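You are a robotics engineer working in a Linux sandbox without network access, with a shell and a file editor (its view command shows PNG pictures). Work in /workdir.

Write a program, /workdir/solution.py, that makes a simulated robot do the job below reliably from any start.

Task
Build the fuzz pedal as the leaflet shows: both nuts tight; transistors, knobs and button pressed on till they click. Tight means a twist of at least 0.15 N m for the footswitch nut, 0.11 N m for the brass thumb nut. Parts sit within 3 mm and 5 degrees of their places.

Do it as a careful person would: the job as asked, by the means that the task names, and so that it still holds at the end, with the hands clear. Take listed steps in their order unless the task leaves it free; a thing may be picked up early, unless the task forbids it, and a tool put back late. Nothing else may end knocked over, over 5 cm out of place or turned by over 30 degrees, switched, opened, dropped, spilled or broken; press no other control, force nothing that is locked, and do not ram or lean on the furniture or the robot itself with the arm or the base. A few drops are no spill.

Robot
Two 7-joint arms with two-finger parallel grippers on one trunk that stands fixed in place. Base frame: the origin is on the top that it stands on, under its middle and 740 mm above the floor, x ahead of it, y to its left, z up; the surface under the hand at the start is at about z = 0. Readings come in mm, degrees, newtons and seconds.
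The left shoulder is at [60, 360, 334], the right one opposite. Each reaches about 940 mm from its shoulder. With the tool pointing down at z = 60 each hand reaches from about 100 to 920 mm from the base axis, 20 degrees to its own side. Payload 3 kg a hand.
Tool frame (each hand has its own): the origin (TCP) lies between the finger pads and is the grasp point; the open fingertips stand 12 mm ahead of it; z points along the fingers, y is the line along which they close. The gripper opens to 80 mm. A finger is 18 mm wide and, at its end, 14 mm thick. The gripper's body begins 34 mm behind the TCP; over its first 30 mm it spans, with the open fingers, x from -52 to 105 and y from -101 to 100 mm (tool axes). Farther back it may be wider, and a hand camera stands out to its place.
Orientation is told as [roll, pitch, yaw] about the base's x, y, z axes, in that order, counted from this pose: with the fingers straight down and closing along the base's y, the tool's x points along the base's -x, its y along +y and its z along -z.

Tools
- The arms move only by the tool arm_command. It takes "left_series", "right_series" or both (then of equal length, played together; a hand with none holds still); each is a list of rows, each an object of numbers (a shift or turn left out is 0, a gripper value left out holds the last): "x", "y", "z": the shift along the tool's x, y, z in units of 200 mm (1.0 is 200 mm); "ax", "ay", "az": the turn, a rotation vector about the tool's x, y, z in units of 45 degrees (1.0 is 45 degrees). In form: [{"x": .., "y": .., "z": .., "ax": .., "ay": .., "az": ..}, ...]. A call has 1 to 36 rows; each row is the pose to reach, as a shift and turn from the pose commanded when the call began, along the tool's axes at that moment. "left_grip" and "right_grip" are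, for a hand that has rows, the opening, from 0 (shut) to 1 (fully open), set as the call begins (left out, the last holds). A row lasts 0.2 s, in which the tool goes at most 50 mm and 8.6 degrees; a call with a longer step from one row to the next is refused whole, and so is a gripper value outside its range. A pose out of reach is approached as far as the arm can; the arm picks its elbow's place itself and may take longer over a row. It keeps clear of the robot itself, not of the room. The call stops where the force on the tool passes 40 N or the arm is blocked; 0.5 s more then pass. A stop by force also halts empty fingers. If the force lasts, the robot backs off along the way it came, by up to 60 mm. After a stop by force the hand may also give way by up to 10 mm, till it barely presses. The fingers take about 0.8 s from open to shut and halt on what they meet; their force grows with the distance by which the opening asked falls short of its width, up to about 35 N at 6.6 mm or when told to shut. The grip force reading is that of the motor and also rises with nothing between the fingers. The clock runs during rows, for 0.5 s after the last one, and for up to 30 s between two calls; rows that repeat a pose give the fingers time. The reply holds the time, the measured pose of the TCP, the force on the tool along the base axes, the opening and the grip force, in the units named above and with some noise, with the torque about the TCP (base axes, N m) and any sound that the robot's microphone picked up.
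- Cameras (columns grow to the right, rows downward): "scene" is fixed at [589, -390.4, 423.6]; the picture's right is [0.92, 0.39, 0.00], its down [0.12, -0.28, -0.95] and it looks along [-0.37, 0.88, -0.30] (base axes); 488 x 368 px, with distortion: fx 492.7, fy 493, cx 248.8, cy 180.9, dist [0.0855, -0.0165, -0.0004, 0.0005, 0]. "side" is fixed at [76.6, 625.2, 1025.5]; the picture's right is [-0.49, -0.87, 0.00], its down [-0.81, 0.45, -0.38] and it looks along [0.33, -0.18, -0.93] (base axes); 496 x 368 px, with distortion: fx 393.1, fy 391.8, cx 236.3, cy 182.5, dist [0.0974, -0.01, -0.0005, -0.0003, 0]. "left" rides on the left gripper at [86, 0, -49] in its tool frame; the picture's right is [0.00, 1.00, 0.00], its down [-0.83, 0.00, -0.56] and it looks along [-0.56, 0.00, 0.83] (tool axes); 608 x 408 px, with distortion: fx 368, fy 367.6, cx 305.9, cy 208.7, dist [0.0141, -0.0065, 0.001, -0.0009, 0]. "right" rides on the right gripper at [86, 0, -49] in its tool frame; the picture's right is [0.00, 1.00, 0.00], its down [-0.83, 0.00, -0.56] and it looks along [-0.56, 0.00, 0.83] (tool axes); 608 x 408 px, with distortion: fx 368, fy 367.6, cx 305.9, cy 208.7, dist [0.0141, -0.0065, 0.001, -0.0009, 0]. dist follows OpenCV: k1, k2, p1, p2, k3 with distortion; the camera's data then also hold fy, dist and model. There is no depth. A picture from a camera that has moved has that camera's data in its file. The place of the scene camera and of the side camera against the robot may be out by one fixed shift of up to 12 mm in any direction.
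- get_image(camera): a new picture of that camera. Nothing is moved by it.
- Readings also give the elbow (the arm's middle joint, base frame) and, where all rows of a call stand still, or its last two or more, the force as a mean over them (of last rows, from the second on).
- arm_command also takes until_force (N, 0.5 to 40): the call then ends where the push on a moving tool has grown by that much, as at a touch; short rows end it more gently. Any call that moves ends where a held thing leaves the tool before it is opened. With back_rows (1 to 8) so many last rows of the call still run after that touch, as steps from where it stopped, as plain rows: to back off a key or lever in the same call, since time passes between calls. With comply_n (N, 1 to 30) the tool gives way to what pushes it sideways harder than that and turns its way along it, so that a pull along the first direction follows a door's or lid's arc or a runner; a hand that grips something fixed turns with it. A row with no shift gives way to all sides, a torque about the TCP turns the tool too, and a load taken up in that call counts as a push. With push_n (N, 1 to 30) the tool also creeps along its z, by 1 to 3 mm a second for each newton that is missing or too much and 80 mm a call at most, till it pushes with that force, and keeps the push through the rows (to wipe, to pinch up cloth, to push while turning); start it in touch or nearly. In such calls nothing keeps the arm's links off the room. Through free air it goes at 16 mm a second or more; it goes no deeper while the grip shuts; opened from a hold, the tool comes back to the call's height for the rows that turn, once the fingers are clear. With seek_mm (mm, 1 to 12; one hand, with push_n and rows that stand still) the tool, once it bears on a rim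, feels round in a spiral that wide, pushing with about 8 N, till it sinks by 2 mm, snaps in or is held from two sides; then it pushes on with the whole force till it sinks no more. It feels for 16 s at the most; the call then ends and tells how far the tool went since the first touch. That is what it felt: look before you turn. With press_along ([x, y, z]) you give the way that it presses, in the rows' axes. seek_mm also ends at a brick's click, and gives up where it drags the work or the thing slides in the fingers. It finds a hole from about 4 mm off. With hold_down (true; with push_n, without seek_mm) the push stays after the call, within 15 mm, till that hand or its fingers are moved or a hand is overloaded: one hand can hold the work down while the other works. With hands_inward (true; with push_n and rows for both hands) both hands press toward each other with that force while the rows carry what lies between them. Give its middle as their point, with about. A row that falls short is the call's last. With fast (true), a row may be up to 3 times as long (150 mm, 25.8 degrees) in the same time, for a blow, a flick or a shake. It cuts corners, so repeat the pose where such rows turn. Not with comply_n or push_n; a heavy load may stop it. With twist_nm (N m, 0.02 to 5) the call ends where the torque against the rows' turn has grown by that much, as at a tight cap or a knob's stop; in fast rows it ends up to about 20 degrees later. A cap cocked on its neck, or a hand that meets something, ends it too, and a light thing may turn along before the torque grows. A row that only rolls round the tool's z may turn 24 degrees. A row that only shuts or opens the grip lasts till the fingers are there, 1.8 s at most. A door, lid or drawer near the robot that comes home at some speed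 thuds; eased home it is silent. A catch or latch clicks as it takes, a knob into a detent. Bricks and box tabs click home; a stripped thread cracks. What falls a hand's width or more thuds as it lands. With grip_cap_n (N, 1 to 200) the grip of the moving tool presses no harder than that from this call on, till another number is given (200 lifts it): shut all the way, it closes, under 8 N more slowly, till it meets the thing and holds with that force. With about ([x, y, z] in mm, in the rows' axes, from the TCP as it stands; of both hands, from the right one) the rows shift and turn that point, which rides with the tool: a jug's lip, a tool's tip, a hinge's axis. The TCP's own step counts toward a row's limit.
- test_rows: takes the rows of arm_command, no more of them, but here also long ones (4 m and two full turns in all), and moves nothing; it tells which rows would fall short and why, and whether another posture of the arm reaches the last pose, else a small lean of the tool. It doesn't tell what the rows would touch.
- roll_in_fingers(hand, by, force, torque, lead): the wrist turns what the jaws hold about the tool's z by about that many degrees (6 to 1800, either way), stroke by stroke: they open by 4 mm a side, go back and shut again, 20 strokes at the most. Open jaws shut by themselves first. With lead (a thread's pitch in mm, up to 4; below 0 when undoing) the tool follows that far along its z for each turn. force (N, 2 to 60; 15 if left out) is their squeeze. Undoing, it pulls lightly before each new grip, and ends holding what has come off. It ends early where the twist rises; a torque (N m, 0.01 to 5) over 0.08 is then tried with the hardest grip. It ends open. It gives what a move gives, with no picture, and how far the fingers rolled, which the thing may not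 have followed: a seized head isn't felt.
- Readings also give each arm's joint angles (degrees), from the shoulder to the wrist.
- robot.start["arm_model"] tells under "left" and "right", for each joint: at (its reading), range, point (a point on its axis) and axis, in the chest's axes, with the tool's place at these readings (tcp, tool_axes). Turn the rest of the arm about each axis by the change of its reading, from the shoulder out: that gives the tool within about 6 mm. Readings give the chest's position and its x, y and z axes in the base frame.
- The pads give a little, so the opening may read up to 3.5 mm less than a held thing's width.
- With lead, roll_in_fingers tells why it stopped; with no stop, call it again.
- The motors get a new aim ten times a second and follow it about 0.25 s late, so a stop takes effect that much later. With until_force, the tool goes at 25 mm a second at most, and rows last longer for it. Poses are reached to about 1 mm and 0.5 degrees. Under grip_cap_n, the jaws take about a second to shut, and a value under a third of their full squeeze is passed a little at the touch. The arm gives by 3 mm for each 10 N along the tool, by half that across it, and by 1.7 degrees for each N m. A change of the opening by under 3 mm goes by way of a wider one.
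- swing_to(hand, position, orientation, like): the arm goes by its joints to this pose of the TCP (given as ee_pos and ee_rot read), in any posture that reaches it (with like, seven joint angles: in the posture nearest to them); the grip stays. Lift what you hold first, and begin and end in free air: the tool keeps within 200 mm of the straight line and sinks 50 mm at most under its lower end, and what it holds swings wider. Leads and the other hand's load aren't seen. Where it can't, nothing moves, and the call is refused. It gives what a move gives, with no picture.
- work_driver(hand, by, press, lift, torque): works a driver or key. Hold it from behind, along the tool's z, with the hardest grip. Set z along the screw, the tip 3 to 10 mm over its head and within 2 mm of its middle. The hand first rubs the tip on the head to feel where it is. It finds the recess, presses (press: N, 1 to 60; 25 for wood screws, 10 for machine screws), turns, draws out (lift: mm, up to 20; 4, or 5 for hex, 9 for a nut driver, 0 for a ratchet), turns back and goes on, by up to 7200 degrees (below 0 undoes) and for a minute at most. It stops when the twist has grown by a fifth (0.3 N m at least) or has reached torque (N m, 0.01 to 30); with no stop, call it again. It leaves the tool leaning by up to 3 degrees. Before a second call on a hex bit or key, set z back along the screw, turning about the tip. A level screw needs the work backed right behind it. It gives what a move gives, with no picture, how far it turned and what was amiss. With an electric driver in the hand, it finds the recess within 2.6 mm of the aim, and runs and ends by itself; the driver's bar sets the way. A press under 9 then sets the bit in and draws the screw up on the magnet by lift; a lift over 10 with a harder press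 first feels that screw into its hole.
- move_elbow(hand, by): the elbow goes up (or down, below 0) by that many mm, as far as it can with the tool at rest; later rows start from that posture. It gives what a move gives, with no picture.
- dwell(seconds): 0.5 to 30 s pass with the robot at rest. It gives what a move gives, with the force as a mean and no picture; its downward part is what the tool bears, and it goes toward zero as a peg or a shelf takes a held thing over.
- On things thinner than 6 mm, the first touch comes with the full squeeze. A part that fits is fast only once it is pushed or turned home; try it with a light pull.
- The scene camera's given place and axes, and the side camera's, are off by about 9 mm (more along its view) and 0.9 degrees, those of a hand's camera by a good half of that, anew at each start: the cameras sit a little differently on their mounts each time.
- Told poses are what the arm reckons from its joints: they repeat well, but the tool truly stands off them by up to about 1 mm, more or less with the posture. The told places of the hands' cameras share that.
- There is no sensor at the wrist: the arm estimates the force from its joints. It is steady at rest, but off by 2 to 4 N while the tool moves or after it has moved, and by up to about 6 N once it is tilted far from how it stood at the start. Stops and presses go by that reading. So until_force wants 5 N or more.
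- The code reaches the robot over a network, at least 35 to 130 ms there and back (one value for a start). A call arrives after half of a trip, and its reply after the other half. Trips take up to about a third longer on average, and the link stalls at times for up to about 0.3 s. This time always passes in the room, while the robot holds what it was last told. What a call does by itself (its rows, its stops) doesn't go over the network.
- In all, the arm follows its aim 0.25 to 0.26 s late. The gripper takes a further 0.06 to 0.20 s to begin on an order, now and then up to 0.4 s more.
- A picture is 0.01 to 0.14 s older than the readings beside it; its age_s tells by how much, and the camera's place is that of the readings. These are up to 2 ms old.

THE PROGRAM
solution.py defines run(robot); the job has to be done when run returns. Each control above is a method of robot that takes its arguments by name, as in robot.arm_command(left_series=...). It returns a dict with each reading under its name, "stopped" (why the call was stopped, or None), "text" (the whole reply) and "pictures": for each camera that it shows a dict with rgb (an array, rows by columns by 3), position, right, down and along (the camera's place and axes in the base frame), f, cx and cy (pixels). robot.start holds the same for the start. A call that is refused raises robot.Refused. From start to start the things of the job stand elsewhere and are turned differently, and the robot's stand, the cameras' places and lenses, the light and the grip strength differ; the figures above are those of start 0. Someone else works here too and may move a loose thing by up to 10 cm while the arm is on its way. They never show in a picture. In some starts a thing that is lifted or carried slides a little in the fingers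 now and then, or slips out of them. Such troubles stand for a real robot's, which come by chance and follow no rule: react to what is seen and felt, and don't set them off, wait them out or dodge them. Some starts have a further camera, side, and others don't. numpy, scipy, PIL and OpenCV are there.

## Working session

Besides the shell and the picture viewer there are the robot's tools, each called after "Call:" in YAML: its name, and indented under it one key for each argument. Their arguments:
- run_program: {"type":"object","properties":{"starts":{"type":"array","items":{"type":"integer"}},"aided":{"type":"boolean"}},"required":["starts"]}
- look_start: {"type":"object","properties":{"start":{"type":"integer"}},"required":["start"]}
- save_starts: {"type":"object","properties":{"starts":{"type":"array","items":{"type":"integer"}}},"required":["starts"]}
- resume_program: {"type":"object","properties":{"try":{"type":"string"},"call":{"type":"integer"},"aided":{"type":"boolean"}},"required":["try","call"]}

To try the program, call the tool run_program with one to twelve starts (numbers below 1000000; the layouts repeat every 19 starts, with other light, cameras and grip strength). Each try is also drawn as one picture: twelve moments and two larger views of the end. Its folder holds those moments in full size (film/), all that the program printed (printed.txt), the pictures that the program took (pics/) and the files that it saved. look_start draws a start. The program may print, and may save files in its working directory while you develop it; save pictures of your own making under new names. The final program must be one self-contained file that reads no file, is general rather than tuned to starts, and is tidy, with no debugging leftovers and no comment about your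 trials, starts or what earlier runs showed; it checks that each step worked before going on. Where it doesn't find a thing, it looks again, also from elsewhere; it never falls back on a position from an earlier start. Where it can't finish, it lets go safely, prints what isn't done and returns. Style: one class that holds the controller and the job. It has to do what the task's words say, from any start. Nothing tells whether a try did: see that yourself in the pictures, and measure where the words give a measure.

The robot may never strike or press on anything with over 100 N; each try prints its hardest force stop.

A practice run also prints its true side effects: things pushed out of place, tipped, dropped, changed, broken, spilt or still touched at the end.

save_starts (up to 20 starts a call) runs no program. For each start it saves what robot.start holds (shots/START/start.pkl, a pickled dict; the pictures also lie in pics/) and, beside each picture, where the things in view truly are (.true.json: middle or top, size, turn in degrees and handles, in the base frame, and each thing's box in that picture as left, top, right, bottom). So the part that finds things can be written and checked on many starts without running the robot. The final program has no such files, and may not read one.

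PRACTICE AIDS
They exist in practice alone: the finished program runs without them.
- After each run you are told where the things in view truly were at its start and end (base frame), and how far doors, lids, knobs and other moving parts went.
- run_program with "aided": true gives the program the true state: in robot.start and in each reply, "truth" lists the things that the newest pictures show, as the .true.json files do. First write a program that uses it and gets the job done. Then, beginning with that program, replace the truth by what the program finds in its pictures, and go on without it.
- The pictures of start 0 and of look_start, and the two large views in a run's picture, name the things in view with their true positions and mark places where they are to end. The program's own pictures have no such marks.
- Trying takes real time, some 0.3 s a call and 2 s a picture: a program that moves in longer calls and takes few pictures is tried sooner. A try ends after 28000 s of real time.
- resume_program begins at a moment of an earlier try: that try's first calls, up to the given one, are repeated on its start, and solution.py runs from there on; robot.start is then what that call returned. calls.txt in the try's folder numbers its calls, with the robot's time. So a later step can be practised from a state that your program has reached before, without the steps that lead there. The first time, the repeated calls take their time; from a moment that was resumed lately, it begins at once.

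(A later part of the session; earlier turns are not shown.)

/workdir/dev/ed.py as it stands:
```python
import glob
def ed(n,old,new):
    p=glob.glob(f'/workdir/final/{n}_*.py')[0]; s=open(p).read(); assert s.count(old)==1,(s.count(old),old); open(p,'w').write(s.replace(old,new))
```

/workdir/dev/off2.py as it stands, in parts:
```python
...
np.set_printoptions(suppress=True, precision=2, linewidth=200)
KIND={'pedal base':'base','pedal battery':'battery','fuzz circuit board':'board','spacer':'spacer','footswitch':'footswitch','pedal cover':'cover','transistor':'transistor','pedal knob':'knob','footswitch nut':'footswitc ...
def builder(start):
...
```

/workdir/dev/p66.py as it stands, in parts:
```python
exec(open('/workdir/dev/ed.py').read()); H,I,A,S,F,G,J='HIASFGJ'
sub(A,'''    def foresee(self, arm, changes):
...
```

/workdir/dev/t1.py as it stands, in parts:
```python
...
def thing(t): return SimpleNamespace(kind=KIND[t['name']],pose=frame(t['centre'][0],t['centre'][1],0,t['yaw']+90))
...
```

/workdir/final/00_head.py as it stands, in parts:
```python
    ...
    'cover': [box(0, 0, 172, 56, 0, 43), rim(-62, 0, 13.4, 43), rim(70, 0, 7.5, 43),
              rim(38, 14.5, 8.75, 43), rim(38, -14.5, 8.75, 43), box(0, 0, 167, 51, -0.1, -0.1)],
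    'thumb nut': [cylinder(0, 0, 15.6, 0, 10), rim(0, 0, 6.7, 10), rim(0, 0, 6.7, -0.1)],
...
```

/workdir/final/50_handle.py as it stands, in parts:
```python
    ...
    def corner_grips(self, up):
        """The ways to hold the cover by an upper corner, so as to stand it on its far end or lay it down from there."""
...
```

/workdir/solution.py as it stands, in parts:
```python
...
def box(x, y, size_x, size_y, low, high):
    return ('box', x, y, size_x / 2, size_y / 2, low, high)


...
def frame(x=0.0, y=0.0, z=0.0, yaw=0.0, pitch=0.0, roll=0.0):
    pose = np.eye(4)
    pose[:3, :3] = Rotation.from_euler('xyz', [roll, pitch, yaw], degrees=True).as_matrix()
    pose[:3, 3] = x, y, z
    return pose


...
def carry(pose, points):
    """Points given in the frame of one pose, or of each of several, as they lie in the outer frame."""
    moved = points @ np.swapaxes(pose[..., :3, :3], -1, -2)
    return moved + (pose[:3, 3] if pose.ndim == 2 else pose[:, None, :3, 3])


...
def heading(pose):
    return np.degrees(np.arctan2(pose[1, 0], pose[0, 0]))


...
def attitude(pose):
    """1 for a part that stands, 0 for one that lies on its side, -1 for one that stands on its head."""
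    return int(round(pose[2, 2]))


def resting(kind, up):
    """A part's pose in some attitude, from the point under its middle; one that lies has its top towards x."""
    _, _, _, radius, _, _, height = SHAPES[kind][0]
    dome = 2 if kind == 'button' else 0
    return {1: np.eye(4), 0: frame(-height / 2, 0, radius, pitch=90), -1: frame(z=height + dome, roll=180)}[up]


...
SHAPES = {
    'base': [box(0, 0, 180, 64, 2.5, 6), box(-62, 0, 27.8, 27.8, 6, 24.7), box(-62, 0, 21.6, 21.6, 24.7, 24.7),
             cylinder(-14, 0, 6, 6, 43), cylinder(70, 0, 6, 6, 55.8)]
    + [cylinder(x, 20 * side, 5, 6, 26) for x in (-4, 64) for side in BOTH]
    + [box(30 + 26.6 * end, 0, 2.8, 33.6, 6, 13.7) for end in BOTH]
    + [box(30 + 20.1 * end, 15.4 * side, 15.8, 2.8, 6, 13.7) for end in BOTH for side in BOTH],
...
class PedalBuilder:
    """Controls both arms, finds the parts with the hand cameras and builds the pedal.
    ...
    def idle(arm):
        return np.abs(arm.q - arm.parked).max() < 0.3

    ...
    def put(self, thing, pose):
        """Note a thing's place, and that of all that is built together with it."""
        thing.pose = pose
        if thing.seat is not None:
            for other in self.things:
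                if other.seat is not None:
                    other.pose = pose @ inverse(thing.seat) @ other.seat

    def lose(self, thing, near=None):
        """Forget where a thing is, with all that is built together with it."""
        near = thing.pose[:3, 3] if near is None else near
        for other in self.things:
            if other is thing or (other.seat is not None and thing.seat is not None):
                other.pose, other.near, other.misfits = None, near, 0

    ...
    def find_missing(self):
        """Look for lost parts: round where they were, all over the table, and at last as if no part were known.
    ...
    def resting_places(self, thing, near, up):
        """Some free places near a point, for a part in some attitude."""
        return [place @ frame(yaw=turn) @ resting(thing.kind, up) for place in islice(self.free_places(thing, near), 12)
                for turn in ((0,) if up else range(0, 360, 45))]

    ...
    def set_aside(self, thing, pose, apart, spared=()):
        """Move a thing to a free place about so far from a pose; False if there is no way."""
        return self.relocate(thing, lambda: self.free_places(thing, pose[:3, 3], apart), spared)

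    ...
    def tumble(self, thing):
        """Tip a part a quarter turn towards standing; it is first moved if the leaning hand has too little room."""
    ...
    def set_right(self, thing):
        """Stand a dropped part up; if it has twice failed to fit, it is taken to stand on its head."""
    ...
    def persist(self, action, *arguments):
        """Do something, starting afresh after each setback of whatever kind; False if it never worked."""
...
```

View /workdir/pics/s.png

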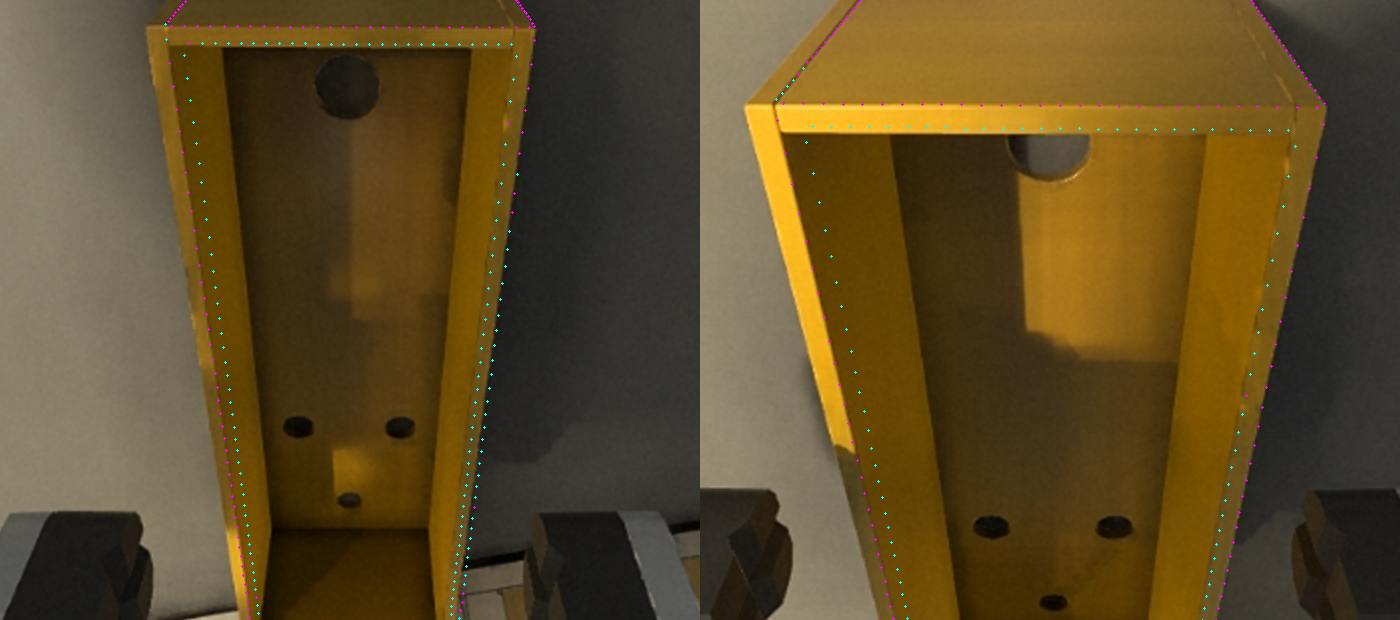

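```bash
cd /workdir && python3 - <<'EOF'
exec(open('/workdir/dev/ed.py').read())
ed('00','box(0, 0, 167, 51, -0.1, -0.1)','box(0, 0, 166, 50, -0.1, -0.1)')
EOF
cat > dev/x_cover.py <<'EOF'


class Test(PedalBuilder):
    def true(self,c,label):
        arm=[a for a in self.arms if not self.idle(a)][0]
        r=self.robot.get_image(camera=arm.name)
        p=None if c.pose is None else (carry(c.pose,np.array([0,0,21.5])).round(1),attitude(c.pose),round(heading(c.pose)))
        print('  ',label,'t',r.get('t'),p,[(x['centre'],x['yaw'],x.get('tilt')) for x in r['truth'] if x['name']=='pedal cover'])
    def shift(self,plan):
        print('   shift',plan.thing.kind,attitude(plan.take.place),'->',attitude(plan.put.place),plan.take.arm.name,round(plan.cost,1),plan.take.tool[:3,2].round(2),plan.put.tool[:3,2].round(2))
        PedalBuilder.shift(self,plan)
        if plan.thing.kind=='cover': self.true(plan.thing,'put')
    def build(self):
        self.persist(self.find_all)
        c=[t for t in self.things if t.kind=='cover'][0]
        def flip():
            self.find_missing()
            c.pose=c.pose@resting('cover',-1); near,c.near=c.near,None
            SHAPES['cover'].pop()
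            try: self.tumble(c); self.tumble(c)
            finally: SHAPES['cover'].append(box(0, 0, 166, 50, -0.1, -0.1))
        def side():
            self.find_missing()
            c.pose=c.pose@resting('cover',-2)@frame(roll=-90)@resting('cover',-1); c.near=None
            c.pose=frame(*c.pose[:2,3],0,heading(c.pose))@resting('cover',-1)
            keep=SHAPES['cover'].pop()
            try:
                self.tumble(c)
                g=self.corner_grips(-2); g=g[:4]+[SimpleNamespace(pose=frame(z=21.5)@frame(roll=180)@frame(z=-21.5)@x.pose,width=x.width,cost=0,tumbled=None) for x in g[:4]]
                self.tumbling_grips=lambda k,u:g
                P=self.resting_places(c,c.pose[:3,3],-2)
                plan=self.plan(c,P+[p@frame(z=21.5)@frame(roll=180)@frame(z=-21.5) for p in P]); del self.tumbling_grips
                self.shift(plan)
            finally: SHAPES['cover'].append(keep)
        def right():
            self.find_missing(); self.true(c,'found'); self.set_right(c)
            self.set_aside(c,c.pose,30)
        for topple in (flip,side):
            try: topple()
            except Exception as e:
                print('topple failed',repr(e)); self.persist(self.recover)
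            if c.pose is not None: self.lose(c)
            print('RIGHTING',self.persist(right))
        self.persist(self.park)
def run(robot):
    Test(robot).build()
EOF
cat final/*.py > solution.py; cat dev/x_cover.py >> solution.py; python3 -c "import ast;ast.parse(open('solution.py').read())"
```

```text
(no output)
```

Call:
run_program:
  starts: [2,9,16,0]
  aided: true

```text
start 2: the program ran to its end; ended at 525 s after 261 calls; force stops 0; side effects: none; picture: runs/079_start2/film.png
truly, at the start (base frame, mm): pedal base middle [313.0, 183.0, 29.0], turned -86.0 degrees; pedal battery middle [438.0, 264.0, 9.0], turned 89.0 degrees; fuzz circuit board middle [319.0, 403.0, 18.0], turned -67.0 degrees; spacer middle [266.0, 48.0, 9.0], turned -40.0 degrees; spacer middle [477.0, 159.0, 9.0], turned -134.0 degrees; footswitch middle [331.0, 304.0, 25.0], turned 2.0 degrees; pedal cover middle [459.0, 393.0, 22.0], turned 177.0 degrees; transistor middle [209.0, 416.0, 8.0], turned 64.0 degrees; pedal knob middle [135.0, 436.0, 8.0], turned -178.0 degrees; transistor middle [496.0, 196.0, 8.0], turned 79.0 degrees; pedal knob middle [183.0, 267.0, 8.0], turned -23.0 degrees; footswitch nut middle [444.0, 525.0, 5.0], turned 117.0 degrees; brass thumb nut middle [304.0, 545.0, 6.0], turned 101.0 degrees; footswitch button middle [349.0, 531.0, 6.0], turned 172.0 degrees; switch tip middle [436.0, -35.0, 9.0], turned -90.0 degrees; control knob middle [366.0, -35.0, 8.0], turned -90.0 degrees
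truly, at the end (base frame, mm): pedal base middle [313.0, 183.0, 29.0], turned -86.0 degrees; pedal battery middle [438.0, 264.0, 9.0], turned 89.0 degrees; fuzz circuit board middle [319.0, 403.0, 18.0], turned -67.0 degrees; spacer middle [266.0, 48.0, 9.0], turned -40.0 degrees; spacer middle [477.0, 159.0, 9.0], turned -134.0 degrees; footswitch middle [331.0, 304.0, 25.0], turned 2.0 degrees; pedal cover middle [441.0, 409.0, 22.0], turned 180.0 degrees; transistor middle [209.0, 416.0, 8.0], turned 64.0 degrees; pedal knob middle [135.0, 436.0, 8.0], turned -178.0 degrees; transistor middle [496.0, 196.0, 8.0], turned 79.0 degrees; pedal knob middle [183.0, 267.0, 8.0], turned -23.0 degrees; footswitch nut middle [444.0, 525.0, 5.0], turned 117.0 degrees; brass thumb nut middle [304.0, 545.0, 6.0], turned 101.0 degrees; footswitch button middle [349.0, 531.0, 6.0], turned 172.0 degrees
   shift cover -1 -> -1 left 15.7 [ 0. -0. -1.] [ 0.  0. -1.]
   put t None (array([440. , 395. ,  21.5]), -1, -90) [([441.0, 394.0, 22.0], 180.0, 0)]
   shift cover -1 -> 0 left 5.0 [-0.    0.56 -0.83] [-0.    0.83 -0.56]
   put t None (array([440., 395.,  86.]), 0, 90) [([441.0, 395.0, 86.0], 0.0, 90)]
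   shift cover 0 -> 0 left 2.4 [ 0.   -0.56 -0.83] [-0.4  -0.4  -0.83]
topple failed RuntimeError('the cover slipped out of the fingers')
   found t None (array([442.9, 444.6,  86. ]), 0, -135) [([443.0, 445.0, 86.0], -1.0, 90)]
   shift cover 0 -> 1 right 2.1 [ 0.02  0.83 -0.56] [ 0.28  0.48 -0.83]
   put t None (array([455. , 410. ,  21.5]), 1, 60) [([456.0, 413.0, 22.0], 150.0, 0)]
   shift cover 1 -> 1 left 7.6 [ 0.  0. -1.] [ 0.  0. -1.]
Setback: the cover does not rest as it seemed.
   found t None (array([455.4, 412.7,  21.2]), 1, -120) [([456.0, 413.0, 22.0], 150.0, 0)]
   shift cover 1 -> 1 left 7.1 [-0.  0. -1.] [ 0.  0. -1.]
   put t None (array([425. , 380. ,  21.5]), 1, -90) [([425.0, 381.0, 22.0], 180.0, 0)]
RIGHTING True
   shift cover -1 -> 0 left 6.4 [-0.    0.56 -0.83] [-0.21  0.8  -0.56]
topple failed RuntimeError('the cover is not where it was')
   found t None (array([425.3, 380.5,  21.5]), 1, -90) [([425.0, 381.0, 22.0], 180.0, 0)]
   shift cover 1 -> 1 left 5.6 [ 0. -0. -1.] [ 0.  0. -1.]
   put t None (array([440. , 410. ,  21.5]), 1, -90) [([441.0, 409.0, 22.0], 180.0, 0)]
RIGHTING True

start 9: the program ran to its end; ended at 271 s after 135 calls; force stops 0; side effects: none; picture: runs/079_start9/film.png
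truly, at the start (base frame, mm): pedal base middle [362.0, 454.0, 29.0], turned -67.0 degrees; pedal battery middle [421.0, -17.0, 9.0], turned -100.0 degrees; fuzz circuit board middle [310.0, 127.0, 18.0], turned 178.0 degrees; spacer middle [191.0, 178.0, 9.0], turned -89.0 degrees; spacer middle [257.0, 31.0, 9.0], turned -170.0 degrees; footswitch middle [206.0, -71.0, 25.0], turned 48.0 degrees; pedal cover middle [356.0, 280.0, 22.0], turned -112.0 degrees; transistor middle [231.0, 86.0, 8.0], turned 46.0 degrees; pedal knob middle [363.0, 187.0, 8.0], turned -111.0 degrees; transistor middle [489.0, 254.0, 8.0], turned 174.0 degrees; pedal knob middle [69.0, 172.0, 8.0], turned -100.0 degrees; footswitch nut middle [217.0, 359.0, 5.0], turned 43.0 degrees; brass thumb nut middle [238.0, 218.0, 6.0], turned -170.0 degrees; footswitch button middle [415.0, 166.0, 6.0], turned 95.0 degrees; pedal leaflet middle [620.0, 240.0, 133.0], turned -89.0 degrees; switch tip middle [436.0, -135.0, 9.0], turned -90.0 degrees
truly, at the end (base frame, mm): pedal base middle [362.0, 454.0, 29.0], turned -67.0 degrees; pedal battery middle [421.0, -17.0, 9.0], turned -100.0 degrees; fuzz circuit board middle [310.0, 127.0, 18.0], turned 178.0 degrees; spacer middle [191.0, 178.0, 9.0], turned -89.0 degrees; spacer middle [257.0, 31.0, 9.0], turned -170.0 degrees; footswitch middle [206.0, -71.0, 25.0], turned 48.0 degrees; pedal cover middle [335.0, 291.0, 22.0], turned -90.0 degrees; transistor middle [231.0, 86.0, 8.0], turned 46.0 degrees; pedal knob middle [363.0, 187.0, 8.0], turned -111.0 degrees; transistor middle [489.0, 254.0, 8.0], turned 174.0 degrees; pedal knob middle [69.0, 172.0, 8.0], turned -100.0 degrees; footswitch nut middle [217.0, 359.0, 5.0], turned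 43.0 degrees; brass thumb nut middle [238.0, 218.0, 6.0], turned -170.0 degrees; footswitch button middle [415.0, 166.0, 6.0], turned 95.0 degrees
   shift cover -1 -> 0 left 2.6 [-0.52  0.21 -0.83] [-0.8  -0.21 -0.56]
topple failed RuntimeError('the cover is not where it was')
   found t None (array([339.2, 333.6,  21.5]), 1, -18) [([340.0, 334.0, 22.0], -108.0, 0)]
   shift cover 1 -> 1 right 3.6 [-0. -0. -1.] [ 0.  0. -1.]
   put t None (array([335. , 290. ,  21.5]), 1, 0) [([335.0, 290.0, 22.0], -90.0, 0)]
RIGHTING True
   shift cover -1 -> 0 left 2.5 [-0.56  0.   -0.83] [-0.8  -0.21 -0.56]
topple failed RuntimeError('the cover is not where it was')
   found t None (array([334.4, 289.9,  21.5]), 1, 0) [([335.0, 290.0, 22.0], -90.0, 0)]
   shift cover 1 -> 1 right 3.4 [ 0.  0. -1.] [ 0.  0. -1.]
   put t None (array([335. , 290. ,  21.5]), 1, 0) [([335.0, 291.0, 22.0], -90.0, 0)]
RIGHTING True

start 16: the program ran to its end; ended at 280 s after 128 calls; force stops 0; side effects: none; picture: runs/079_start16/film.png
truly, at the start (base frame, mm): pedal base middle [122.0, 129.0, 29.0], turned -16.0 degrees; pedal battery middle [314.0, 45.0, 9.0], turned 39.0 degrees; fuzz circuit board middle [413.0, 212.0, 18.0], turned 100.0 degrees; spacer middle [472.0, -29.0, 9.0], turned -92.0 degrees; spacer middle [263.0, 157.0, 9.0], turned -15.0 degrees; footswitch middle [166.0, 5.0, 25.0], turned 95.0 degrees; pedal cover middle [359.0, 478.0, 22.0], turned -93.0 degrees; transistor middle [332.0, 175.0, 8.0], turned -128.0 degrees; pedal knob middle [428.0, 351.0, 8.0], turned -121.0 degrees; transistor middle [450.0, 145.0, 8.0], turned -111.0 degrees; pedal knob middle [402.0, 150.0, 8.0], turned 79.0 degrees; footswitch nut middle [450.0, 105.0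, 5.0], turned -176.0 degrees; brass thumb nut middle [421.0, 408.0, 6.0], turned -64.0 degrees; footswitch button middle [277.0, 320.0, 6.0], turned 139.0 degrees; pedal leaflet middle [613.0, 52.0, 133.0], turned -90.0 degrees; switch tip middle [436.0, -135.0, 9.0], turned -90.0 degrees
truly, at the end (base frame, mm): pedal base middle [122.0, 129.0, 29.0], turned -16.0 degrees; pedal battery middle [314.0, 45.0, 9.0], turned 39.0 degrees; fuzz circuit board middle [413.0, 212.0, 18.0], turned 100.0 degrees; spacer middle [472.0, -29.0, 9.0], turned -92.0 degrees; spacer middle [263.0, 157.0, 9.0], turned -15.0 degrees; footswitch middle [166.0, 5.0, 25.0], turned 95.0 degrees; pedal cover middle [282.0, 479.0, 22.0], turned -93.0 degrees; transistor middle [332.0, 175.0, 8.0], turned -128.0 degrees; pedal knob middle [320.0, 118.0, 8.0], turned -151.0 degrees; transistor middle [450.0, 145.0, 8.0], turned -111.0 degrees; pedal knob middle [402.0, 150.0, 8.0], turned 79.0 degrees; footswitch nut middle [450.0, 105.0, 5.0], turned -176.0 degrees; brass thumb nut middle [395.0, 75.0, 6.0], turned -109.0 degrees; footswitch button middle [277.0, 320.0, 6.0], turned 139.0 degrees
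topple failed RuntimeError('there is no room to turn the cover over')
   found t None (array([359. , 477.6,  21.5]), 1, -3) [([359.0, 478.0, 22.0], -93.0, 0)]
   shift thumb nut 1 -> 1 left 2.2 [-0. -0. -1.] [ 0.  0. -1.]
   shift knob 1 -> 1 left 2.4 [ 0. -0. -1.] [ 0.  0. -1.]
Setback: the cover is not where it was.
   found t None (array([281.8, 479.4,  21.5]), 1, -3) [([282.0, 479.0, 22.0], -93.0, 0)]
RIGHTING True
topple failed RuntimeError('there is no room to turn the cover over')
   found t None (array([281.8, 479.3,  21.5]), 1, -3) [([282.0, 479.0, 22.0], -93.0, 0)]
RIGHTING True

start 0: the program ran to its end; ended at 382 s after 201 calls; force stops 0; side effects: none; picture: runs/079_start0/film.png
truly, at the start (base frame, mm): pedal base middle [224.0, 680.0, 29.0], turned -179.0 degrees; pedal battery middle [407.0, 278.0, 9.0], turned 88.0 degrees; fuzz circuit board middle [267.0, 398.0, 18.0], turned 128.0 degrees; spacer middle [439.0, 615.0, 9.0], turned 2.0 degrees; spacer middle [382.0, 512.0, 9.0], turned 148.0 degrees; footswitch middle [213.0, 314.0, 25.0], turned 126.0 degrees; pedal cover middle [398.0, 704.0, 22.0], turned -91.0 degrees; transistor middle [411.0, 457.0, 8.0], turned 12.0 degrees; pedal knob middle [212.0, 530.0, 8.0], turned 126.0 degrees; transistor middle [296.0, 226.0, 8.0], turned 54.0 degrees; pedal knob middle [261.0, 510.0, 8.0], turned -89.0 degrees; footswitch nut middle [408.0, 572.0, 5.0], turned 139.0 degrees; brass thumb nut middle [359.0, 554.0, 6.0], turned 83.0 degrees; footswitch button middle [171.0, 532.0, 6.0], turned -84.0 degrees; guitar leaflet middle [620.0, -150.0, 133.0], turned -90.0 degrees; black pickup middle [396.0, 95.0, 16.0], turned -94.0 degrees
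truly, at the end (base frame, mm): pedal base middle [224.0, 680.0, 29.0], turned -179.0 degrees; pedal battery middle [407.0, 278.0, 9.0], turned 88.0 degrees; fuzz circuit board middle [267.0, 398.0, 18.0], turned 128.0 degrees; spacer middle [439.0, 615.0, 9.0], turned 2.0 degrees; spacer middle [382.0, 512.0, 9.0], turned 148.0 degrees; footswitch middle [213.0, 314.0, 25.0], turned 126.0 degrees; pedal cover middle [351.0, 356.0, 22.0], turned 150.0 degrees; transistor middle [411.0, 457.0, 8.0], turned 12.0 degrees; pedal knob middle [212.0, 530.0, 8.0], turned 126.0 degrees; transistor middle [296.0, 226.0, 8.0], turned 54.0 degrees; pedal knob middle [261.0, 510.0, 8.0], turned -89.0 degrees; footswitch nut middle [408.0, 572.0, 5.0], turned 139.0 degrees; brass thumb nut middle [359.0, 554.0, 6.0], turned 83.0 degrees; footswitch button middle [171.0, 532.0, 6.0], turned -84.0 degrees
   shift cover -1 -> 0 left 4.9 [ 0.56 -0.01 -0.83] [ 0.72 -0.41 -0.56]
   put t None (array([335., 626.,  86.]), 0, -30) [([334.0, 626.0, 86.0], 60.0, 90)]
   shift cover 0 -> 1 left 2.5 [-0.72  0.41 -0.56] [-0.28  0.48 -0.83]
   put t None (array([350. , 671. ,  21.5]), 1, 120) [([350.0, 672.0, 22.0], -150.0, 180)]
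   found t None (array([350.5, 671. ,  21.5]), -1, 120) [([350.0, 672.0, 22.0], -150.0, 180)]
   shift cover -1 -> 0 left 1.9 [-0.28  0.48 -0.83] [-0.72  0.41 -0.56]
   put t None (array([335., 626.,  86.]), 0, 150) [([335.0, 625.0, 86.0], 60.0, 90)]
   shift cover 0 -> 1 left 2.9 [ 0.61 -0.35 -0.71] [-0.35 -0.61 -0.71]
   put t None (array([350. , 356. ,  21.5]), 1, -120) [([350.0, 357.0, 22.0], 150.0, 0)]
   shift cover 1 -> 1 right 6.7 [ 0.  0. -1.] [ 0.  0. -1.]
   put t None (array([350. , 341. ,  21.5]), 1, -120) [([350.0, 341.0, 22.0], 150.0, 0)]
RIGHTING True
   shift cover -1 -> 0 left 2.8 [-0.28 -0.48 -0.83] [-0.72 -0.41 -0.56]
topple failed RuntimeError('the cover is not where it was')
   found t None (array([350.6, 341.5,  21.5]), 1, -120) [([350.0, 341.0, 22.0], 150.0, 0)]
   shift cover 1 -> 1 right 3.7 [-0.  0. -1.] [ 0.  0. -1.]
   put t None (array([350. , 356. ,  21.5]), 1, -120) [([351.0, 356.0, 22.0], 150.0, 0)]
RIGHTING True
```

```bash
cd /workdir && python3 - <<'EOF'
s=open('dev/x_cover.py').read()
s=s.replace("c.pose=c.pose@resting('cover',-2)@frame(roll=-90)@resting('cover',-1); c.near=None","c.near=None").replace("for topple in (flip,side):","for topple in (side,flip):")
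s=s.replace("            self.find_missing()\n            c.","            self.persist(lambda:(self.find_missing(),self.set_aside(c,c.pose,30)))\n            c.")
open('dev/x_cover.py','w').write(s)
EOF
cat final/*.py > solution.py; cat dev/x_cover.py >> solution.py
```

```text
(no output)
```

Call:
run_program:
  starts: [9,0,4]
  aided: true

```text
start 9: the program ran to its end; ended at 640 s after 340 calls; force stops 0; side effects: none; picture: runs/080_start9/film.png
truly, at the start (base frame, mm): pedal base middle [362.0, 454.0, 29.0], turned -67.0 degrees; pedal battery middle [421.0, -17.0, 9.0], turned -100.0 degrees; fuzz circuit board middle [310.0, 127.0, 18.0], turned 178.0 degrees; spacer middle [191.0, 178.0, 9.0], turned -89.0 degrees; spacer middle [257.0, 31.0, 9.0], turned -170.0 degrees; footswitch middle [206.0, -71.0, 25.0], turned 48.0 degrees; pedal cover middle [356.0, 280.0, 22.0], turned -112.0 degrees; transistor middle [231.0, 86.0, 8.0], turned 46.0 degrees; pedal knob middle [363.0, 187.0, 8.0], turned -111.0 degrees; transistor middle [489.0, 254.0, 8.0], turned 174.0 degrees; pedal knob middle [69.0, 172.0, 8.0], turned -100.0 degrees; footswitch nut middle [217.0, 359.0, 5.0], turned 43.0 degrees; brass thumb nut middle [238.0, 218.0, 6.0], turned -170.0 degrees; footswitch button middle [415.0, 166.0, 6.0], turned 95.0 degrees; pedal leaflet middle [620.0, 240.0, 133.0], turned -89.0 degrees; switch tip middle [436.0, -135.0, 9.0], turned -90.0 degrees
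truly, at the end (base frame, mm): pedal base middle [362.0, 454.0, 29.0], turned -67.0 degrees; pedal battery middle [421.0, -17.0, 9.0], turned -100.0 degrees; fuzz circuit board middle [310.0, 127.0, 18.0], turned 178.0 degrees; spacer middle [191.0, 178.0, 9.0], turned -89.0 degrees; spacer middle [257.0, 31.0, 9.0], turned -170.0 degrees; footswitch middle [206.0, -71.0, 25.0], turned 48.0 degrees; pedal cover middle [350.0, 299.0, 22.0], turned -60.0 degrees; transistor middle [231.0, 86.0, 8.0], turned 46.0 degrees; pedal knob middle [356.0, 193.0, 9.0], turned 166.0 degrees; transistor middle [489.0, 254.0, 8.0], turned 174.0 degrees; pedal knob middle [69.0, 172.0, 8.0], turned -100.0 degrees; footswitch nut middle [217.0, 359.0, 5.0], turned 43.0 degrees; brass thumb nut middle [238.0, 218.0, 6.0], turned -170.0 degrees; footswitch button middle [415.0, 166.0, 6.0], turned 95.0 degrees
 t None (array([335., 284.,  86.]), 0, 60) [([336.0, 284.0, 86.0], -30.0, 90)]
   shift cover 0 -> 1 left 5.6 [-0.28 -0.48 -0.83] [ 0.    0.83 -0.56]
   put t None (array([305. , 284. ,  21.5]), 1, 90) [([305.0, 284.0, 22.0], 0.0, 180)]
   shift cover 1 -> 1 right 3.5 [ 0.  0. -1.] [ 0.  0. -1.]
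Setback: the cover does not rest as it seemed.
   found t None (array([305. , 284.3,  21.3]), -1, 90) [([305.0, 284.0, 22.0], 0.0, 180)]
   shift cover -1 -> 0 left 4.3 [-0.    0.71 -0.71] [-0.71  0.   -0.71]
   put t None (array([350., 284.,  86.]), 0, 180) [([351.0, 284.0, 86.0], -90.0, 90)]
   shift cover 0 -> 0 right 6.1 [ 0.56  0.   -0.83] [ 0.48  0.28 -0.83]
   put t None (array([350., 299.,  86.]), 0, -150) [([349.0, 299.0, 86.0], -60.0, 90)]
   shift cover 0 -> 1 right 3.4 [ 0.61  0.35 -0.71] [ 0.61  0.35 -0.71]
   put t None (array([395. , 344. ,  21.5]), 1, 30) [([395.0, 344.0, 22.0], 120.0, 0)]
   shift cover 1 -> 1 right 3.2 [ 0.  0. -1.] [ 0.  0. -1.]
Setback: the cover does not rest as it seemed.
   found t None (array([394. , 343.5,  21.3]), 1, -150) [([395.0, 344.0, 22.0], 120.0, 0)]
   shift cover 1 -> 1 right 4.4 [ 0.  0. -1.] [ 0.  0. -1.]
   put t None (array([350. , 314. ,  21.5]), 1, 30) [([350.0, 315.0, 22.0], -60.0, 0)]
RIGHTING True
   shift cover 1 -> 1 right 1.6 [ 0.  0. -1.] [ 0.  0. -1.]
   put t None (array([350. , 299. ,  21.5]), 1, 30) [([350.0, 299.0, 22.0], -60.0, 0)]
   shift cover -1 -> 0 left 2.6 [-0.48 -0.28 -0.83] [-0.8  -0.21 -0.56]
   put t None (array([350., 284.,  86.]), 0, -165) [([352.0, 285.0, 86.0], 105.0, 90)]
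   shift cover 0 -> 1 right 7.5 [ 0.54  0.14 -0.83] [ 0.    0.83 -0.56]
   put t None (array([395. , 299. ,  21.5]), 1, 90) [([396.0, 299.0, 22.0], 0.0, 180)]
   found t None (array([398.3, 299.4,  21.5]), -1, 90) [([396.0, 299.0, 22.0], 0.0, 180)]
   shift cover -1 -> 0 left 3.1 [ 0.    0.56 -0.83] [-0.8  -0.21 -0.56]
   put t None (array([350., 284.,  86.]), 0, -165) [([351.0, 283.0, 86.0], -75.0, 90)]
   shift cover 0 -> 1 right 7.5 [ 0.54  0.14 -0.83] [ 0.    0.83 -0.56]
   put t None (array([395. , 299. ,  21.5]), 1, 90) [([395.0, 298.0, 22.0], 180.0, 0)]
   shift cover 1 -> 1 right 2.0 [ 0.  0. -1.] [ 0.  0. -1.]
Setback: the cover does not rest as it seemed.
   found t None (array([395. , 298.4,  21.4]), 1, -90) [([395.0, 298.0, 22.0], 180.0, 0)]
   shift cover 1 -> 1 right 2.7 [ 0. -0. -1.] [ 0.  0. -1.]
   put t None (array([350. , 299. ,  21.5]), 1, 30) [([350.0, 299.0, 22.0], -60.0, 0)]
RIGHTING True

start 0: the program ran to its end; ended at 712 s after 352 calls; force stops 0; side effects: none; picture: runs/080_start0/film.png
truly, at the start (base frame, mm): pedal base middle [224.0, 680.0, 29.0], turned -179.0 degrees; pedal battery middle [407.0, 278.0, 9.0], turned 88.0 degrees; fuzz circuit board middle [267.0, 398.0, 18.0], turned 128.0 degrees; spacer middle [439.0, 615.0, 9.0], turned 2.0 degrees; spacer middle [382.0, 512.0, 9.0], turned 148.0 degrees; footswitch middle [213.0, 314.0, 25.0], turned 126.0 degrees; pedal cover middle [398.0, 704.0, 22.0], turned -91.0 degrees; transistor middle [411.0, 457.0, 8.0], turned 12.0 degrees; pedal knob middle [212.0, 530.0, 8.0], turned 126.0 degrees; transistor middle [296.0, 226.0, 8.0], turned 54.0 degrees; pedal knob middle [261.0, 510.0, 8.0], turned -89.0 degrees; footswitch nut middle [408.0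, 572.0, 5.0], turned 139.0 degrees; brass thumb nut middle [359.0, 554.0, 6.0], turned 83.0 degrees; footswitch button middle [171.0, 532.0, 6.0], turned -84.0 degrees; guitar leaflet middle [620.0, -150.0, 133.0], turned -90.0 degrees; black pickup middle [396.0, 95.0, 16.0], turned -94.0 degrees
truly, at the end (base frame, mm): pedal base middle [224.0, 680.0, 29.0], turned -179.0 degrees; pedal battery middle [407.0, 278.0, 9.0], turned 88.0 degrees; fuzz circuit board middle [267.0, 398.0, 18.0], turned 128.0 degrees; spacer middle [439.0, 615.0, 9.0], turned 2.0 degrees; spacer middle [382.0, 512.0, 9.0], turned 148.0 degrees; footswitch middle [213.0, 314.0, 25.0], turned 126.0 degrees; pedal cover middle [351.0, 358.0, 22.0], turned 150.0 degrees; transistor middle [411.0, 457.0, 8.0], turned 12.0 degrees; pedal knob middle [212.0, 530.0, 8.0], turned 126.0 degrees; transistor middle [296.0, 226.0, 8.0], turned 54.0 degrees; pedal knob middle [261.0, 510.0, 8.0], turned -89.0 degrees; footswitch nut middle [408.0, 572.0, 5.0], turned 139.0 degrees; brass thumb nut middle [359.0, 554.0, 6.0], turned 83.0 degrees; footswitch button middle [171.0, 532.0, 6.0], turned -84.0 degrees
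, 174) [([335.0, 626.0, 86.0], 60.0, 90)]
   shift cover 0 -> 1 left 2.3 [-0.72  0.41 -0.56] [-0.28  0.48 -0.83]
   put t None (array([350. , 671. ,  21.5]), 1, 120) [([350.0, 671.0, 22.0], -150.0, 180)]
   shift cover 1 -> 1 left 2.2 [ 0.  0. -1.] [ 0.  0. -1.]
Setback: the cover is not where it was.
   found t None (array([407.3, 737.2,  21.5]), -1, 118) [([407.0, 738.0, 22.0], -151.0, 180)]
   shift cover -1 -> -1 left 3.3 [ 0. -0. -1.] [ 0.  0. -1.]
   put t None (array([350. , 671. ,  21.5]), -1, -60) [([348.0, 672.0, 22.0], 30.0, 180)]
   shift cover -1 -> 0 left 2.8 [-0.28  0.48 -0.83] [-0.72  0.41 -0.56]
   put t None (array([335., 626.,  86.]), 0, 150) [([335.0, 625.0, 86.0], -120.0, 90)]
   shift cover 0 -> 1 left 2.9 [ 0.72 -0.41 -0.56] [-0.28 -0.48 -0.83]
   put t None (array([350. , 356. ,  21.5]), 1, -120) [([350.0, 357.0, 22.0], -30.0, 0)]
   shift cover 1 -> 1 right 7.2 [ 0.  0. -1.] [ 0.  0. -1.]
Setback: the cover does not rest as it seemed.
   found t None (array([349.7, 355.6,  21.6]), 1, 60) [([350.0, 357.0, 22.0], -30.0, 0)]
   shift cover 1 -> 1 right 4.0 [ 0.15  0.27 -0.95] [ 0.15  0.27 -0.95]
   put t None (array([350. , 356. ,  21.5]), 1, 60) [([351.0, 357.0, 22.0], -30.0, 0)]
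RIGHTING True
   shift cover 1 -> 1 right 1.9 [ 0.  0. -1.] [ 0.  0. -1.]
   put t None (array([350. , 356. ,  21.5]), 1, 60) [([351.0, 357.0, 22.0], -30.0, 0)]
   shift cover -1 -> 0 left 2.8 [-0.28 -0.48 -0.83] [-0.72 -0.41 -0.56]
   put t None (array([350., 341.,  86.]), 0, -150) [([351.0, 342.0, 86.0], 120.0, 90)]
   shift cover 0 -> 1 right 5.1 [ 0.48  0.28 -0.83] [-0.41  0.72 -0.56]
   put t None (array([365. , 431. ,  21.5]), 1, 120) [([365.0, 432.0, 22.0], 30.0, 180)]
   found t None (array([365.2, 431.6,  21.5]), -1, 120) [([365.0, 432.0, 22.0], 30.0, 180)]
   shift cover -1 -> 0 left 1.5 [-0.28  0.49 -0.83] [-0.72 -0.41 -0.56]
   put t None (array([365., 431.,  86.]), 0, -150) [([366.0, 431.0, 86.0], -60.0, 90)]
   shift cover 0 -> 1 right 5.5 [ 0.48  0.28 -0.83] [-0.41  0.72 -0.56]
   put t None (array([365. , 431. ,  21.5]), 1, 120) [([366.0, 433.0, 22.0], -150.0, 0)]
   shift cover 1 -> 1 right 7.4 [-0.15  0.27 -0.95] [ 0.15  0.27 -0.95]
Setback: the cover does not rest as it seemed.
   found t None (array([365.5, 431.7,  21.6]), 1, -60) [([366.0, 433.0, 22.0], -150.0, 0)]
   shift cover 1 -> 1 right 9.3 [-0.15  0.27 -0.95] [ 0.15  0.27 -0.95]
   put t None (array([350. , 356. ,  21.5]), 1, -120) [([351.0, 358.0, 22.0], 150.0, 0)]
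RIGHTING True

start 4: the program ran to its end; ended at 658 s after 324 calls; force stops 0; side effects: none; picture: runs/080_start4/film.png
truly, at the start (base frame, mm): pedal base middle [308.0, 112.0, 29.0], turned 2.0 degrees; pedal battery middle [184.0, 65.0, 9.0], turned -151.0 degrees; fuzz circuit board middle [445.0, 0.0, 18.0], turned 89.0 degrees; spacer middle [195.0, 294.0, 9.0], turned -19.0 degrees; spacer middle [359.0, 231.0, 9.0], turned -111.0 degrees; footswitch middle [408.0, -91.0, 25.0], turned 74.0 degrees; pedal cover middle [444.0, 371.0, 22.0], turned -3.0 degrees; transistor middle [405.0, 179.0, 8.0], turned -7.0 degrees; pedal knob middle [424.0, 225.0, 8.0], turned -41.0 degrees; transistor middle [465.0, 69.0, 8.0], turned 179.0 degrees; pedal knob middle [161.0, 133.0, 8.0], turned 50.0 degrees; footswitch nut middle [259.0, 334.0, 5.0], turned 104.0 degrees; brass thumb nut middle [251.0, 396.0, 6.0], turned 84.0 degrees; footswitch button middle [306.0, 268.0, 6.0], turned -47.0 degrees; pedal leaflet middle [617.0, 96.0, 133.0], turned -90.0 degrees; switch tip middle [436.0, -135.0, 9.0], turned -90.0 degrees
truly, at the end (base frame, mm): pedal base middle [308.0, 112.0, 29.0], turned 2.0 degrees; pedal battery middle [184.0, 65.0, 9.0], turned -151.0 degrees; fuzz circuit board middle [445.0, 0.0, 18.0], turned 89.0 degrees; spacer middle [195.0, 294.0, 9.0], turned -19.0 degrees; spacer middle [359.0, 231.0, 9.0], turned -111.0 degrees; footswitch middle [408.0, -91.0, 25.0], turned 74.0 degrees; pedal cover middle [411.0, 373.0, 22.0], turned 120.0 degrees; transistor middle [405.0, 179.0, 8.0], turned -7.0 degrees; pedal knob middle [424.0, 225.0, 8.0], turned -41.0 degrees; transistor middle [465.0, 69.0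, 8.0], turned 179.0 degrees; pedal knob middle [161.0, 133.0, 8.0], turned 50.0 degrees; footswitch nut middle [259.0, 334.0, 5.0], turned 104.0 degrees; brass thumb nut middle [251.0, 396.0, 6.0], turned 84.0 degrees; footswitch button middle [306.0, 268.0, 6.0], turned -47.0 degrees
20) [([380.0, 358.0, 28.0], -150.0, 90)]
   found t None (array([380. , 357.8,  28. ]), -2, 120) [([380.0, 358.0, 28.0], -150.0, 90)]
   shift cover -2 -> 0 left 1.9 [-0.28  0.48 -0.83] [-0.59  0.59 -0.56]
Setback: the cover does not rest as it seemed.
   found t None (array([380.5, 357.4,  27.8]), -2, -60) [([380.0, 358.0, 28.0], -150.0, 90)]
   shift cover -2 -> 0 left 2.3 [-0.28  0.48 -0.83] [-0.41  0.72 -0.56]
   put t None (array([380. , 357.5,  86. ]), 0, 30) [([380.0, 358.0, 86.0], 120.0, 90)]
   shift cover 0 -> 1 left 4.3 [-0.48 -0.28 -0.83] [ 0.    0.83 -0.56]
Setback: the arm has no room for a move.
   found t None (array([379.1, 358.2,  86.1]), 0, 115) [([380.0, 358.0, 86.0], 120.0, 90)]
   shift cover 0 -> 1 left 5.9 [-0.48 -0.28 -0.83] [ 0.    0.83 -0.56]
   put t None (array([380. , 372.5,  21.5]), 1, 90) [([380.0, 373.0, 22.0], 180.0, 0)]
   shift cover 1 -> 1 left 7.0 [-0.   -0.34 -0.94] [-0.3  -0.17 -0.94]
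Setback: the cover does not rest as it seemed.
   found t None (array([379.8, 373.3,  21.5]), 1, -90) [([380.0, 373.0, 22.0], 180.0, 0)]
   shift cover 1 -> 1 right 7.3 [ 0.    0.31 -0.95] [ 0.27  0.15 -0.95]
   put t None (array([410. , 372.5,  21.5]), 1, -150) [([410.0, 373.0, 22.0], 120.0, 0)]
RIGHTING True
   shift cover 1 -> 1 right 3.8 [ 0.27  0.15 -0.95] [-0.15  0.27 -0.95]
   put t None (array([380. , 357.5,  21.5]), 1, -60) [([380.0, 357.0, 22.0], -150.0, 0)]
   shift cover -1 -> 0 right 3.4 [-0.35  0.61 -0.71] [ 0.61  0.35 -0.71]
   put t None (array([410. , 372.5,  86. ]), 0, 30) [([408.0, 373.0, 86.0], -60.0, 90)]
   shift cover 0 -> 1 left 5.3 [-0.48 -0.28 -0.83] [ 0.    0.83 -0.56]
   put t None (array([380. , 372.5,  21.5]), 1, 90) [([379.0, 373.0, 22.0], 0.0, 180)]
   found t None (array([378.7, 373.3,  21.5]), -1, 90) [([379.0, 373.0, 22.0], 0.0, 180)]
   shift cover -1 -> 0 left 3.7 [-0.    0.83 -0.56] [-0.48 -0.28 -0.83]
   put t None (array([380. , 357.5,  86. ]), 0, -150) [([380.0, 357.0, 86.0], -60.0, 90)]
   shift cover 0 -> 1 right 4.9 [ 0.48  0.28 -0.83] [ 0.72  0.41 -0.56]
   put t None (array([455. , 402.5,  21.5]), 1, 30) [([454.0, 404.0, 22.0], 120.0, 0)]
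   shift cover 1 -> 1 left 5.7 [ 0.  0. -1.] [ 0.  0. -1.]
Setback: the cover does not rest as it seemed.
   found t None (array([453.7, 403.6,  21.2]), 1, -150) [([454.0, 404.0, 22.0], 120.0, 0)]
   shift cover 1 -> 1 left 4.8 [-0.  0. -1.] [ 0.  0. -1.]
   put t None (array([410. , 372.5,  21.5]), 1, -150) [([411.0, 373.0, 22.0], 120.0, 0)]
RIGHTING True
```

```bash
cd /workdir && cat final/*.py > solution.py; for s in 9 0 4; do echo == $s; head -14 runs/080_start$s/printed.txt | cut -c1-130; done; ls runs/080_start9/pics | tr '\n' ' ' | cut -c1-1500
```

```text
== 9
   shift cover 1 -> 1 right 1.7 [-0. -0. -1.] [ 0.  0. -1.]
   put t None (array([335. , 284. ,  21.5]), 1, -30) [([336.0, 284.0, 22.0], -120.0, 0)]
   shift cover -1 -> 0 right 2.8 [-0.61  0.35 -0.71] [-0.    0.71 -0.71]
   put t None (array([350., 284.,  86.]), 0, 90) [([349.0, 284.0, 86.0], 0.0, 90)]
   shift cover 0 -> -2 left 2.8 [-0.71  0.   -0.71] [-0.71  0.   -0.71]
   put t None (array([305., 284.,  28.]), -2, 180) [([306.0, 285.0, 28.0], -90.0, 90)]
   found t None (array([305.7, 284.9,  28. ]), -2, 0) [([306.0, 285.0, 28.0], -90.0, 90)]
   shift cover -2 -> 0 left 1.0 [-0.56 -0.   -0.83] [-0.72  0.41 -0.56]
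   put t None (array([335., 284.,  86.]), 0, 60) [([336.0, 284.0, 86.0], -30.0, 90)]
   shift cover 0 -> 1 left 5.6 [-0.28 -0.48 -0.83] [ 0.    0.83 -0.56]
   put t None (array([305. , 284. ,  21.5]), 1, 90) [([305.0, 284.0, 22.0], 0.0, 180)]
   shift cover 1 -> 1 right 3.5 [ 0.  0. -1.] [ 0.  0. -1.]
Setback: the cover does not rest as it seemed.
   found t None (array([305. , 284.3,  21.3]), -1, 90) [([305.0, 284.0, 22.0], 0.0, 180)]
== 0
   shift cover 1 -> 1 left 3.7 [ 0.  0. -1.] [ 0.  0. -1.]
   put t None (array([380. , 686. ,  21.5]), 1, 30) [([380.0, 687.0, 22.0], -60.0, 0)]
   shift cover -1 -> -1 left 1.8 [ 0.  0. -1.] [ 0.  0. -1.]
   put t None (array([395. , 686. ,  21.5]), -1, 0) [([394.0, 687.0, 22.0], -90.0, 0)]
   shift cover -1 -> 0 left 2.9 [ 0.56 -0.   -0.83] [ 0.72 -0.41 -0.56]
   put t None (array([335., 626.,  86.]), 0, -30) [([335.0, 626.0, 86.0], 60.0, 90)]
topple failed AttributeError("'NoneType' object has no attribute 'thing'")
   found t None (array([335.7, 626. ,  86. ]), 0, 174) [([335.0, 626.0, 86.0], 60.0, 90)]
   shift cover 0 -> 1 left 2.3 [-0.72  0.41 -0.56] [-0.28  0.48 -0.83]
   put t None (array([350. , 671. ,  21.5]), 1, 120) [([350.0, 671.0, 22.0], -150.0, 180)]
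   shift cover 1 -> 1 left 2.2 [ 0.  0. -1.] [ 0.  0. -1.]
Setback: the cover is not where it was.
   found t None (array([407.3, 737.2,  21.5]), -1, 118) [([407.0, 738.0, 22.0], -151.0, 180)]
   shift cover -1 -> -1 left 3.3 [ 0. -0. -1.] [ 0.  0. -1.]
== 4
   shift cover 1 -> 1 left 4.2 [ 0. -0. -1.] [ 0.  0. -1.]
   put t None (array([410. , 372.5,  21.5]), 1, 30) [([410.0, 373.0, 22.0], -60.0, 0)]
   shift cover -1 -> -1 left 4.8 [ 0.  0. -1.] [ 0.  0. -1.]
   put t None (array([410. , 357.5,  21.5]), -1, -120) [([410.0, 358.0, 22.0], 150.0, 0)]
   shift cover -1 -> 0 left 5.3 [ 0.35  0.61 -0.71] [-0.68 -0.18 -0.71]
   put t None (array([410. , 357.5,  86. ]), 0, -165) [([411.0, 357.0, 86.0], 105.0, 90)]
   shift cover 0 -> -2 left 2.2 [-0.21  0.8  -0.56] [-0.28  0.48 -0.83]
   put t None (array([380. , 357.5,  28. ]), -2, 120) [([380.0, 358.0, 28.0], -150.0, 90)]
   found t None (array([380. , 357.8,  28. ]), -2, 120) [([380.0, 358.0, 28.0], -150.0, 90)]
   shift cover -2 -> 0 left 1.9 [-0.28  0.48 -0.83] [-0.59  0.59 -0.56]
Setback: the cover does not rest as it seemed.
   found t None (array([380.5, 357.4,  27.8]), -2, -60) [([380.0, 358.0, 28.0], -150.0, 90)]
   shift cover -2 -> 0 left 2.3 [-0.28  0.48 -0.83] [-0.41  0.72 -0.56]
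   put t None (array([380. , 357.5,  86. ]), 0, 30) [([380.0, 358.0, 86.0], 120.0, 90)]
000_left.json 000_left.png 000_right.json 000_right.png 000_scene.json 000_scene.png 000_side.json 000_side.png 006_left.json 006_left.png 008_left.json 008_left.png 011_left.json 011_left.png 013_left.json 013_left.png 015_left.json 015_left.png 018_left.json 018_left.png 020_left.json 020_left.png 023_left.json 023_left.png 028_right.json 028_right.png 030_right.json 030_right.png 033_right.json 033_right.png 036_right.json 036_right.png 038_right.json 038_right.png 043_left.json 043_left.png 045_left.json 045_left.png 048_left.json 048_left.png 051_left.json 051_left.png 053_left.json 053_left.png 056_left.json 056_left.png 058_left.json 058_left.png 061_left.json 061_left.png 063_left.json 063_left.png 066_left.json 066_left.png 069_left.json 069_left.png 075_right.json 075_right.png 078_right.json 078_right.png 080_right.json 080_right.png 082_right.json 082_right.png 085_right.json 085_right.png 087_right.json 087_right.png 089_right.json 089_right.png 092_right.json 092_right.png 094_right.json 094_right.png 097_right.json 097_right.png 105_right.json 105_right.png 109_right.json 109_right.png 111_right.json 111_right.png 114_right.json 114_right.png 123_right.json 123_right.png 128_left.json 128_left.png 130_left.json 130_left.png 133_left.json 133_left.png 143_left.json 143_left.png 145_left.json 145_left.png 147_left.json 147_left.png 148_left.json 148_left.png 151_left.json 151_left.png 153_left.json 153_left.png 156_left.json 156_left.png 165_left.json 165_left.pn
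```

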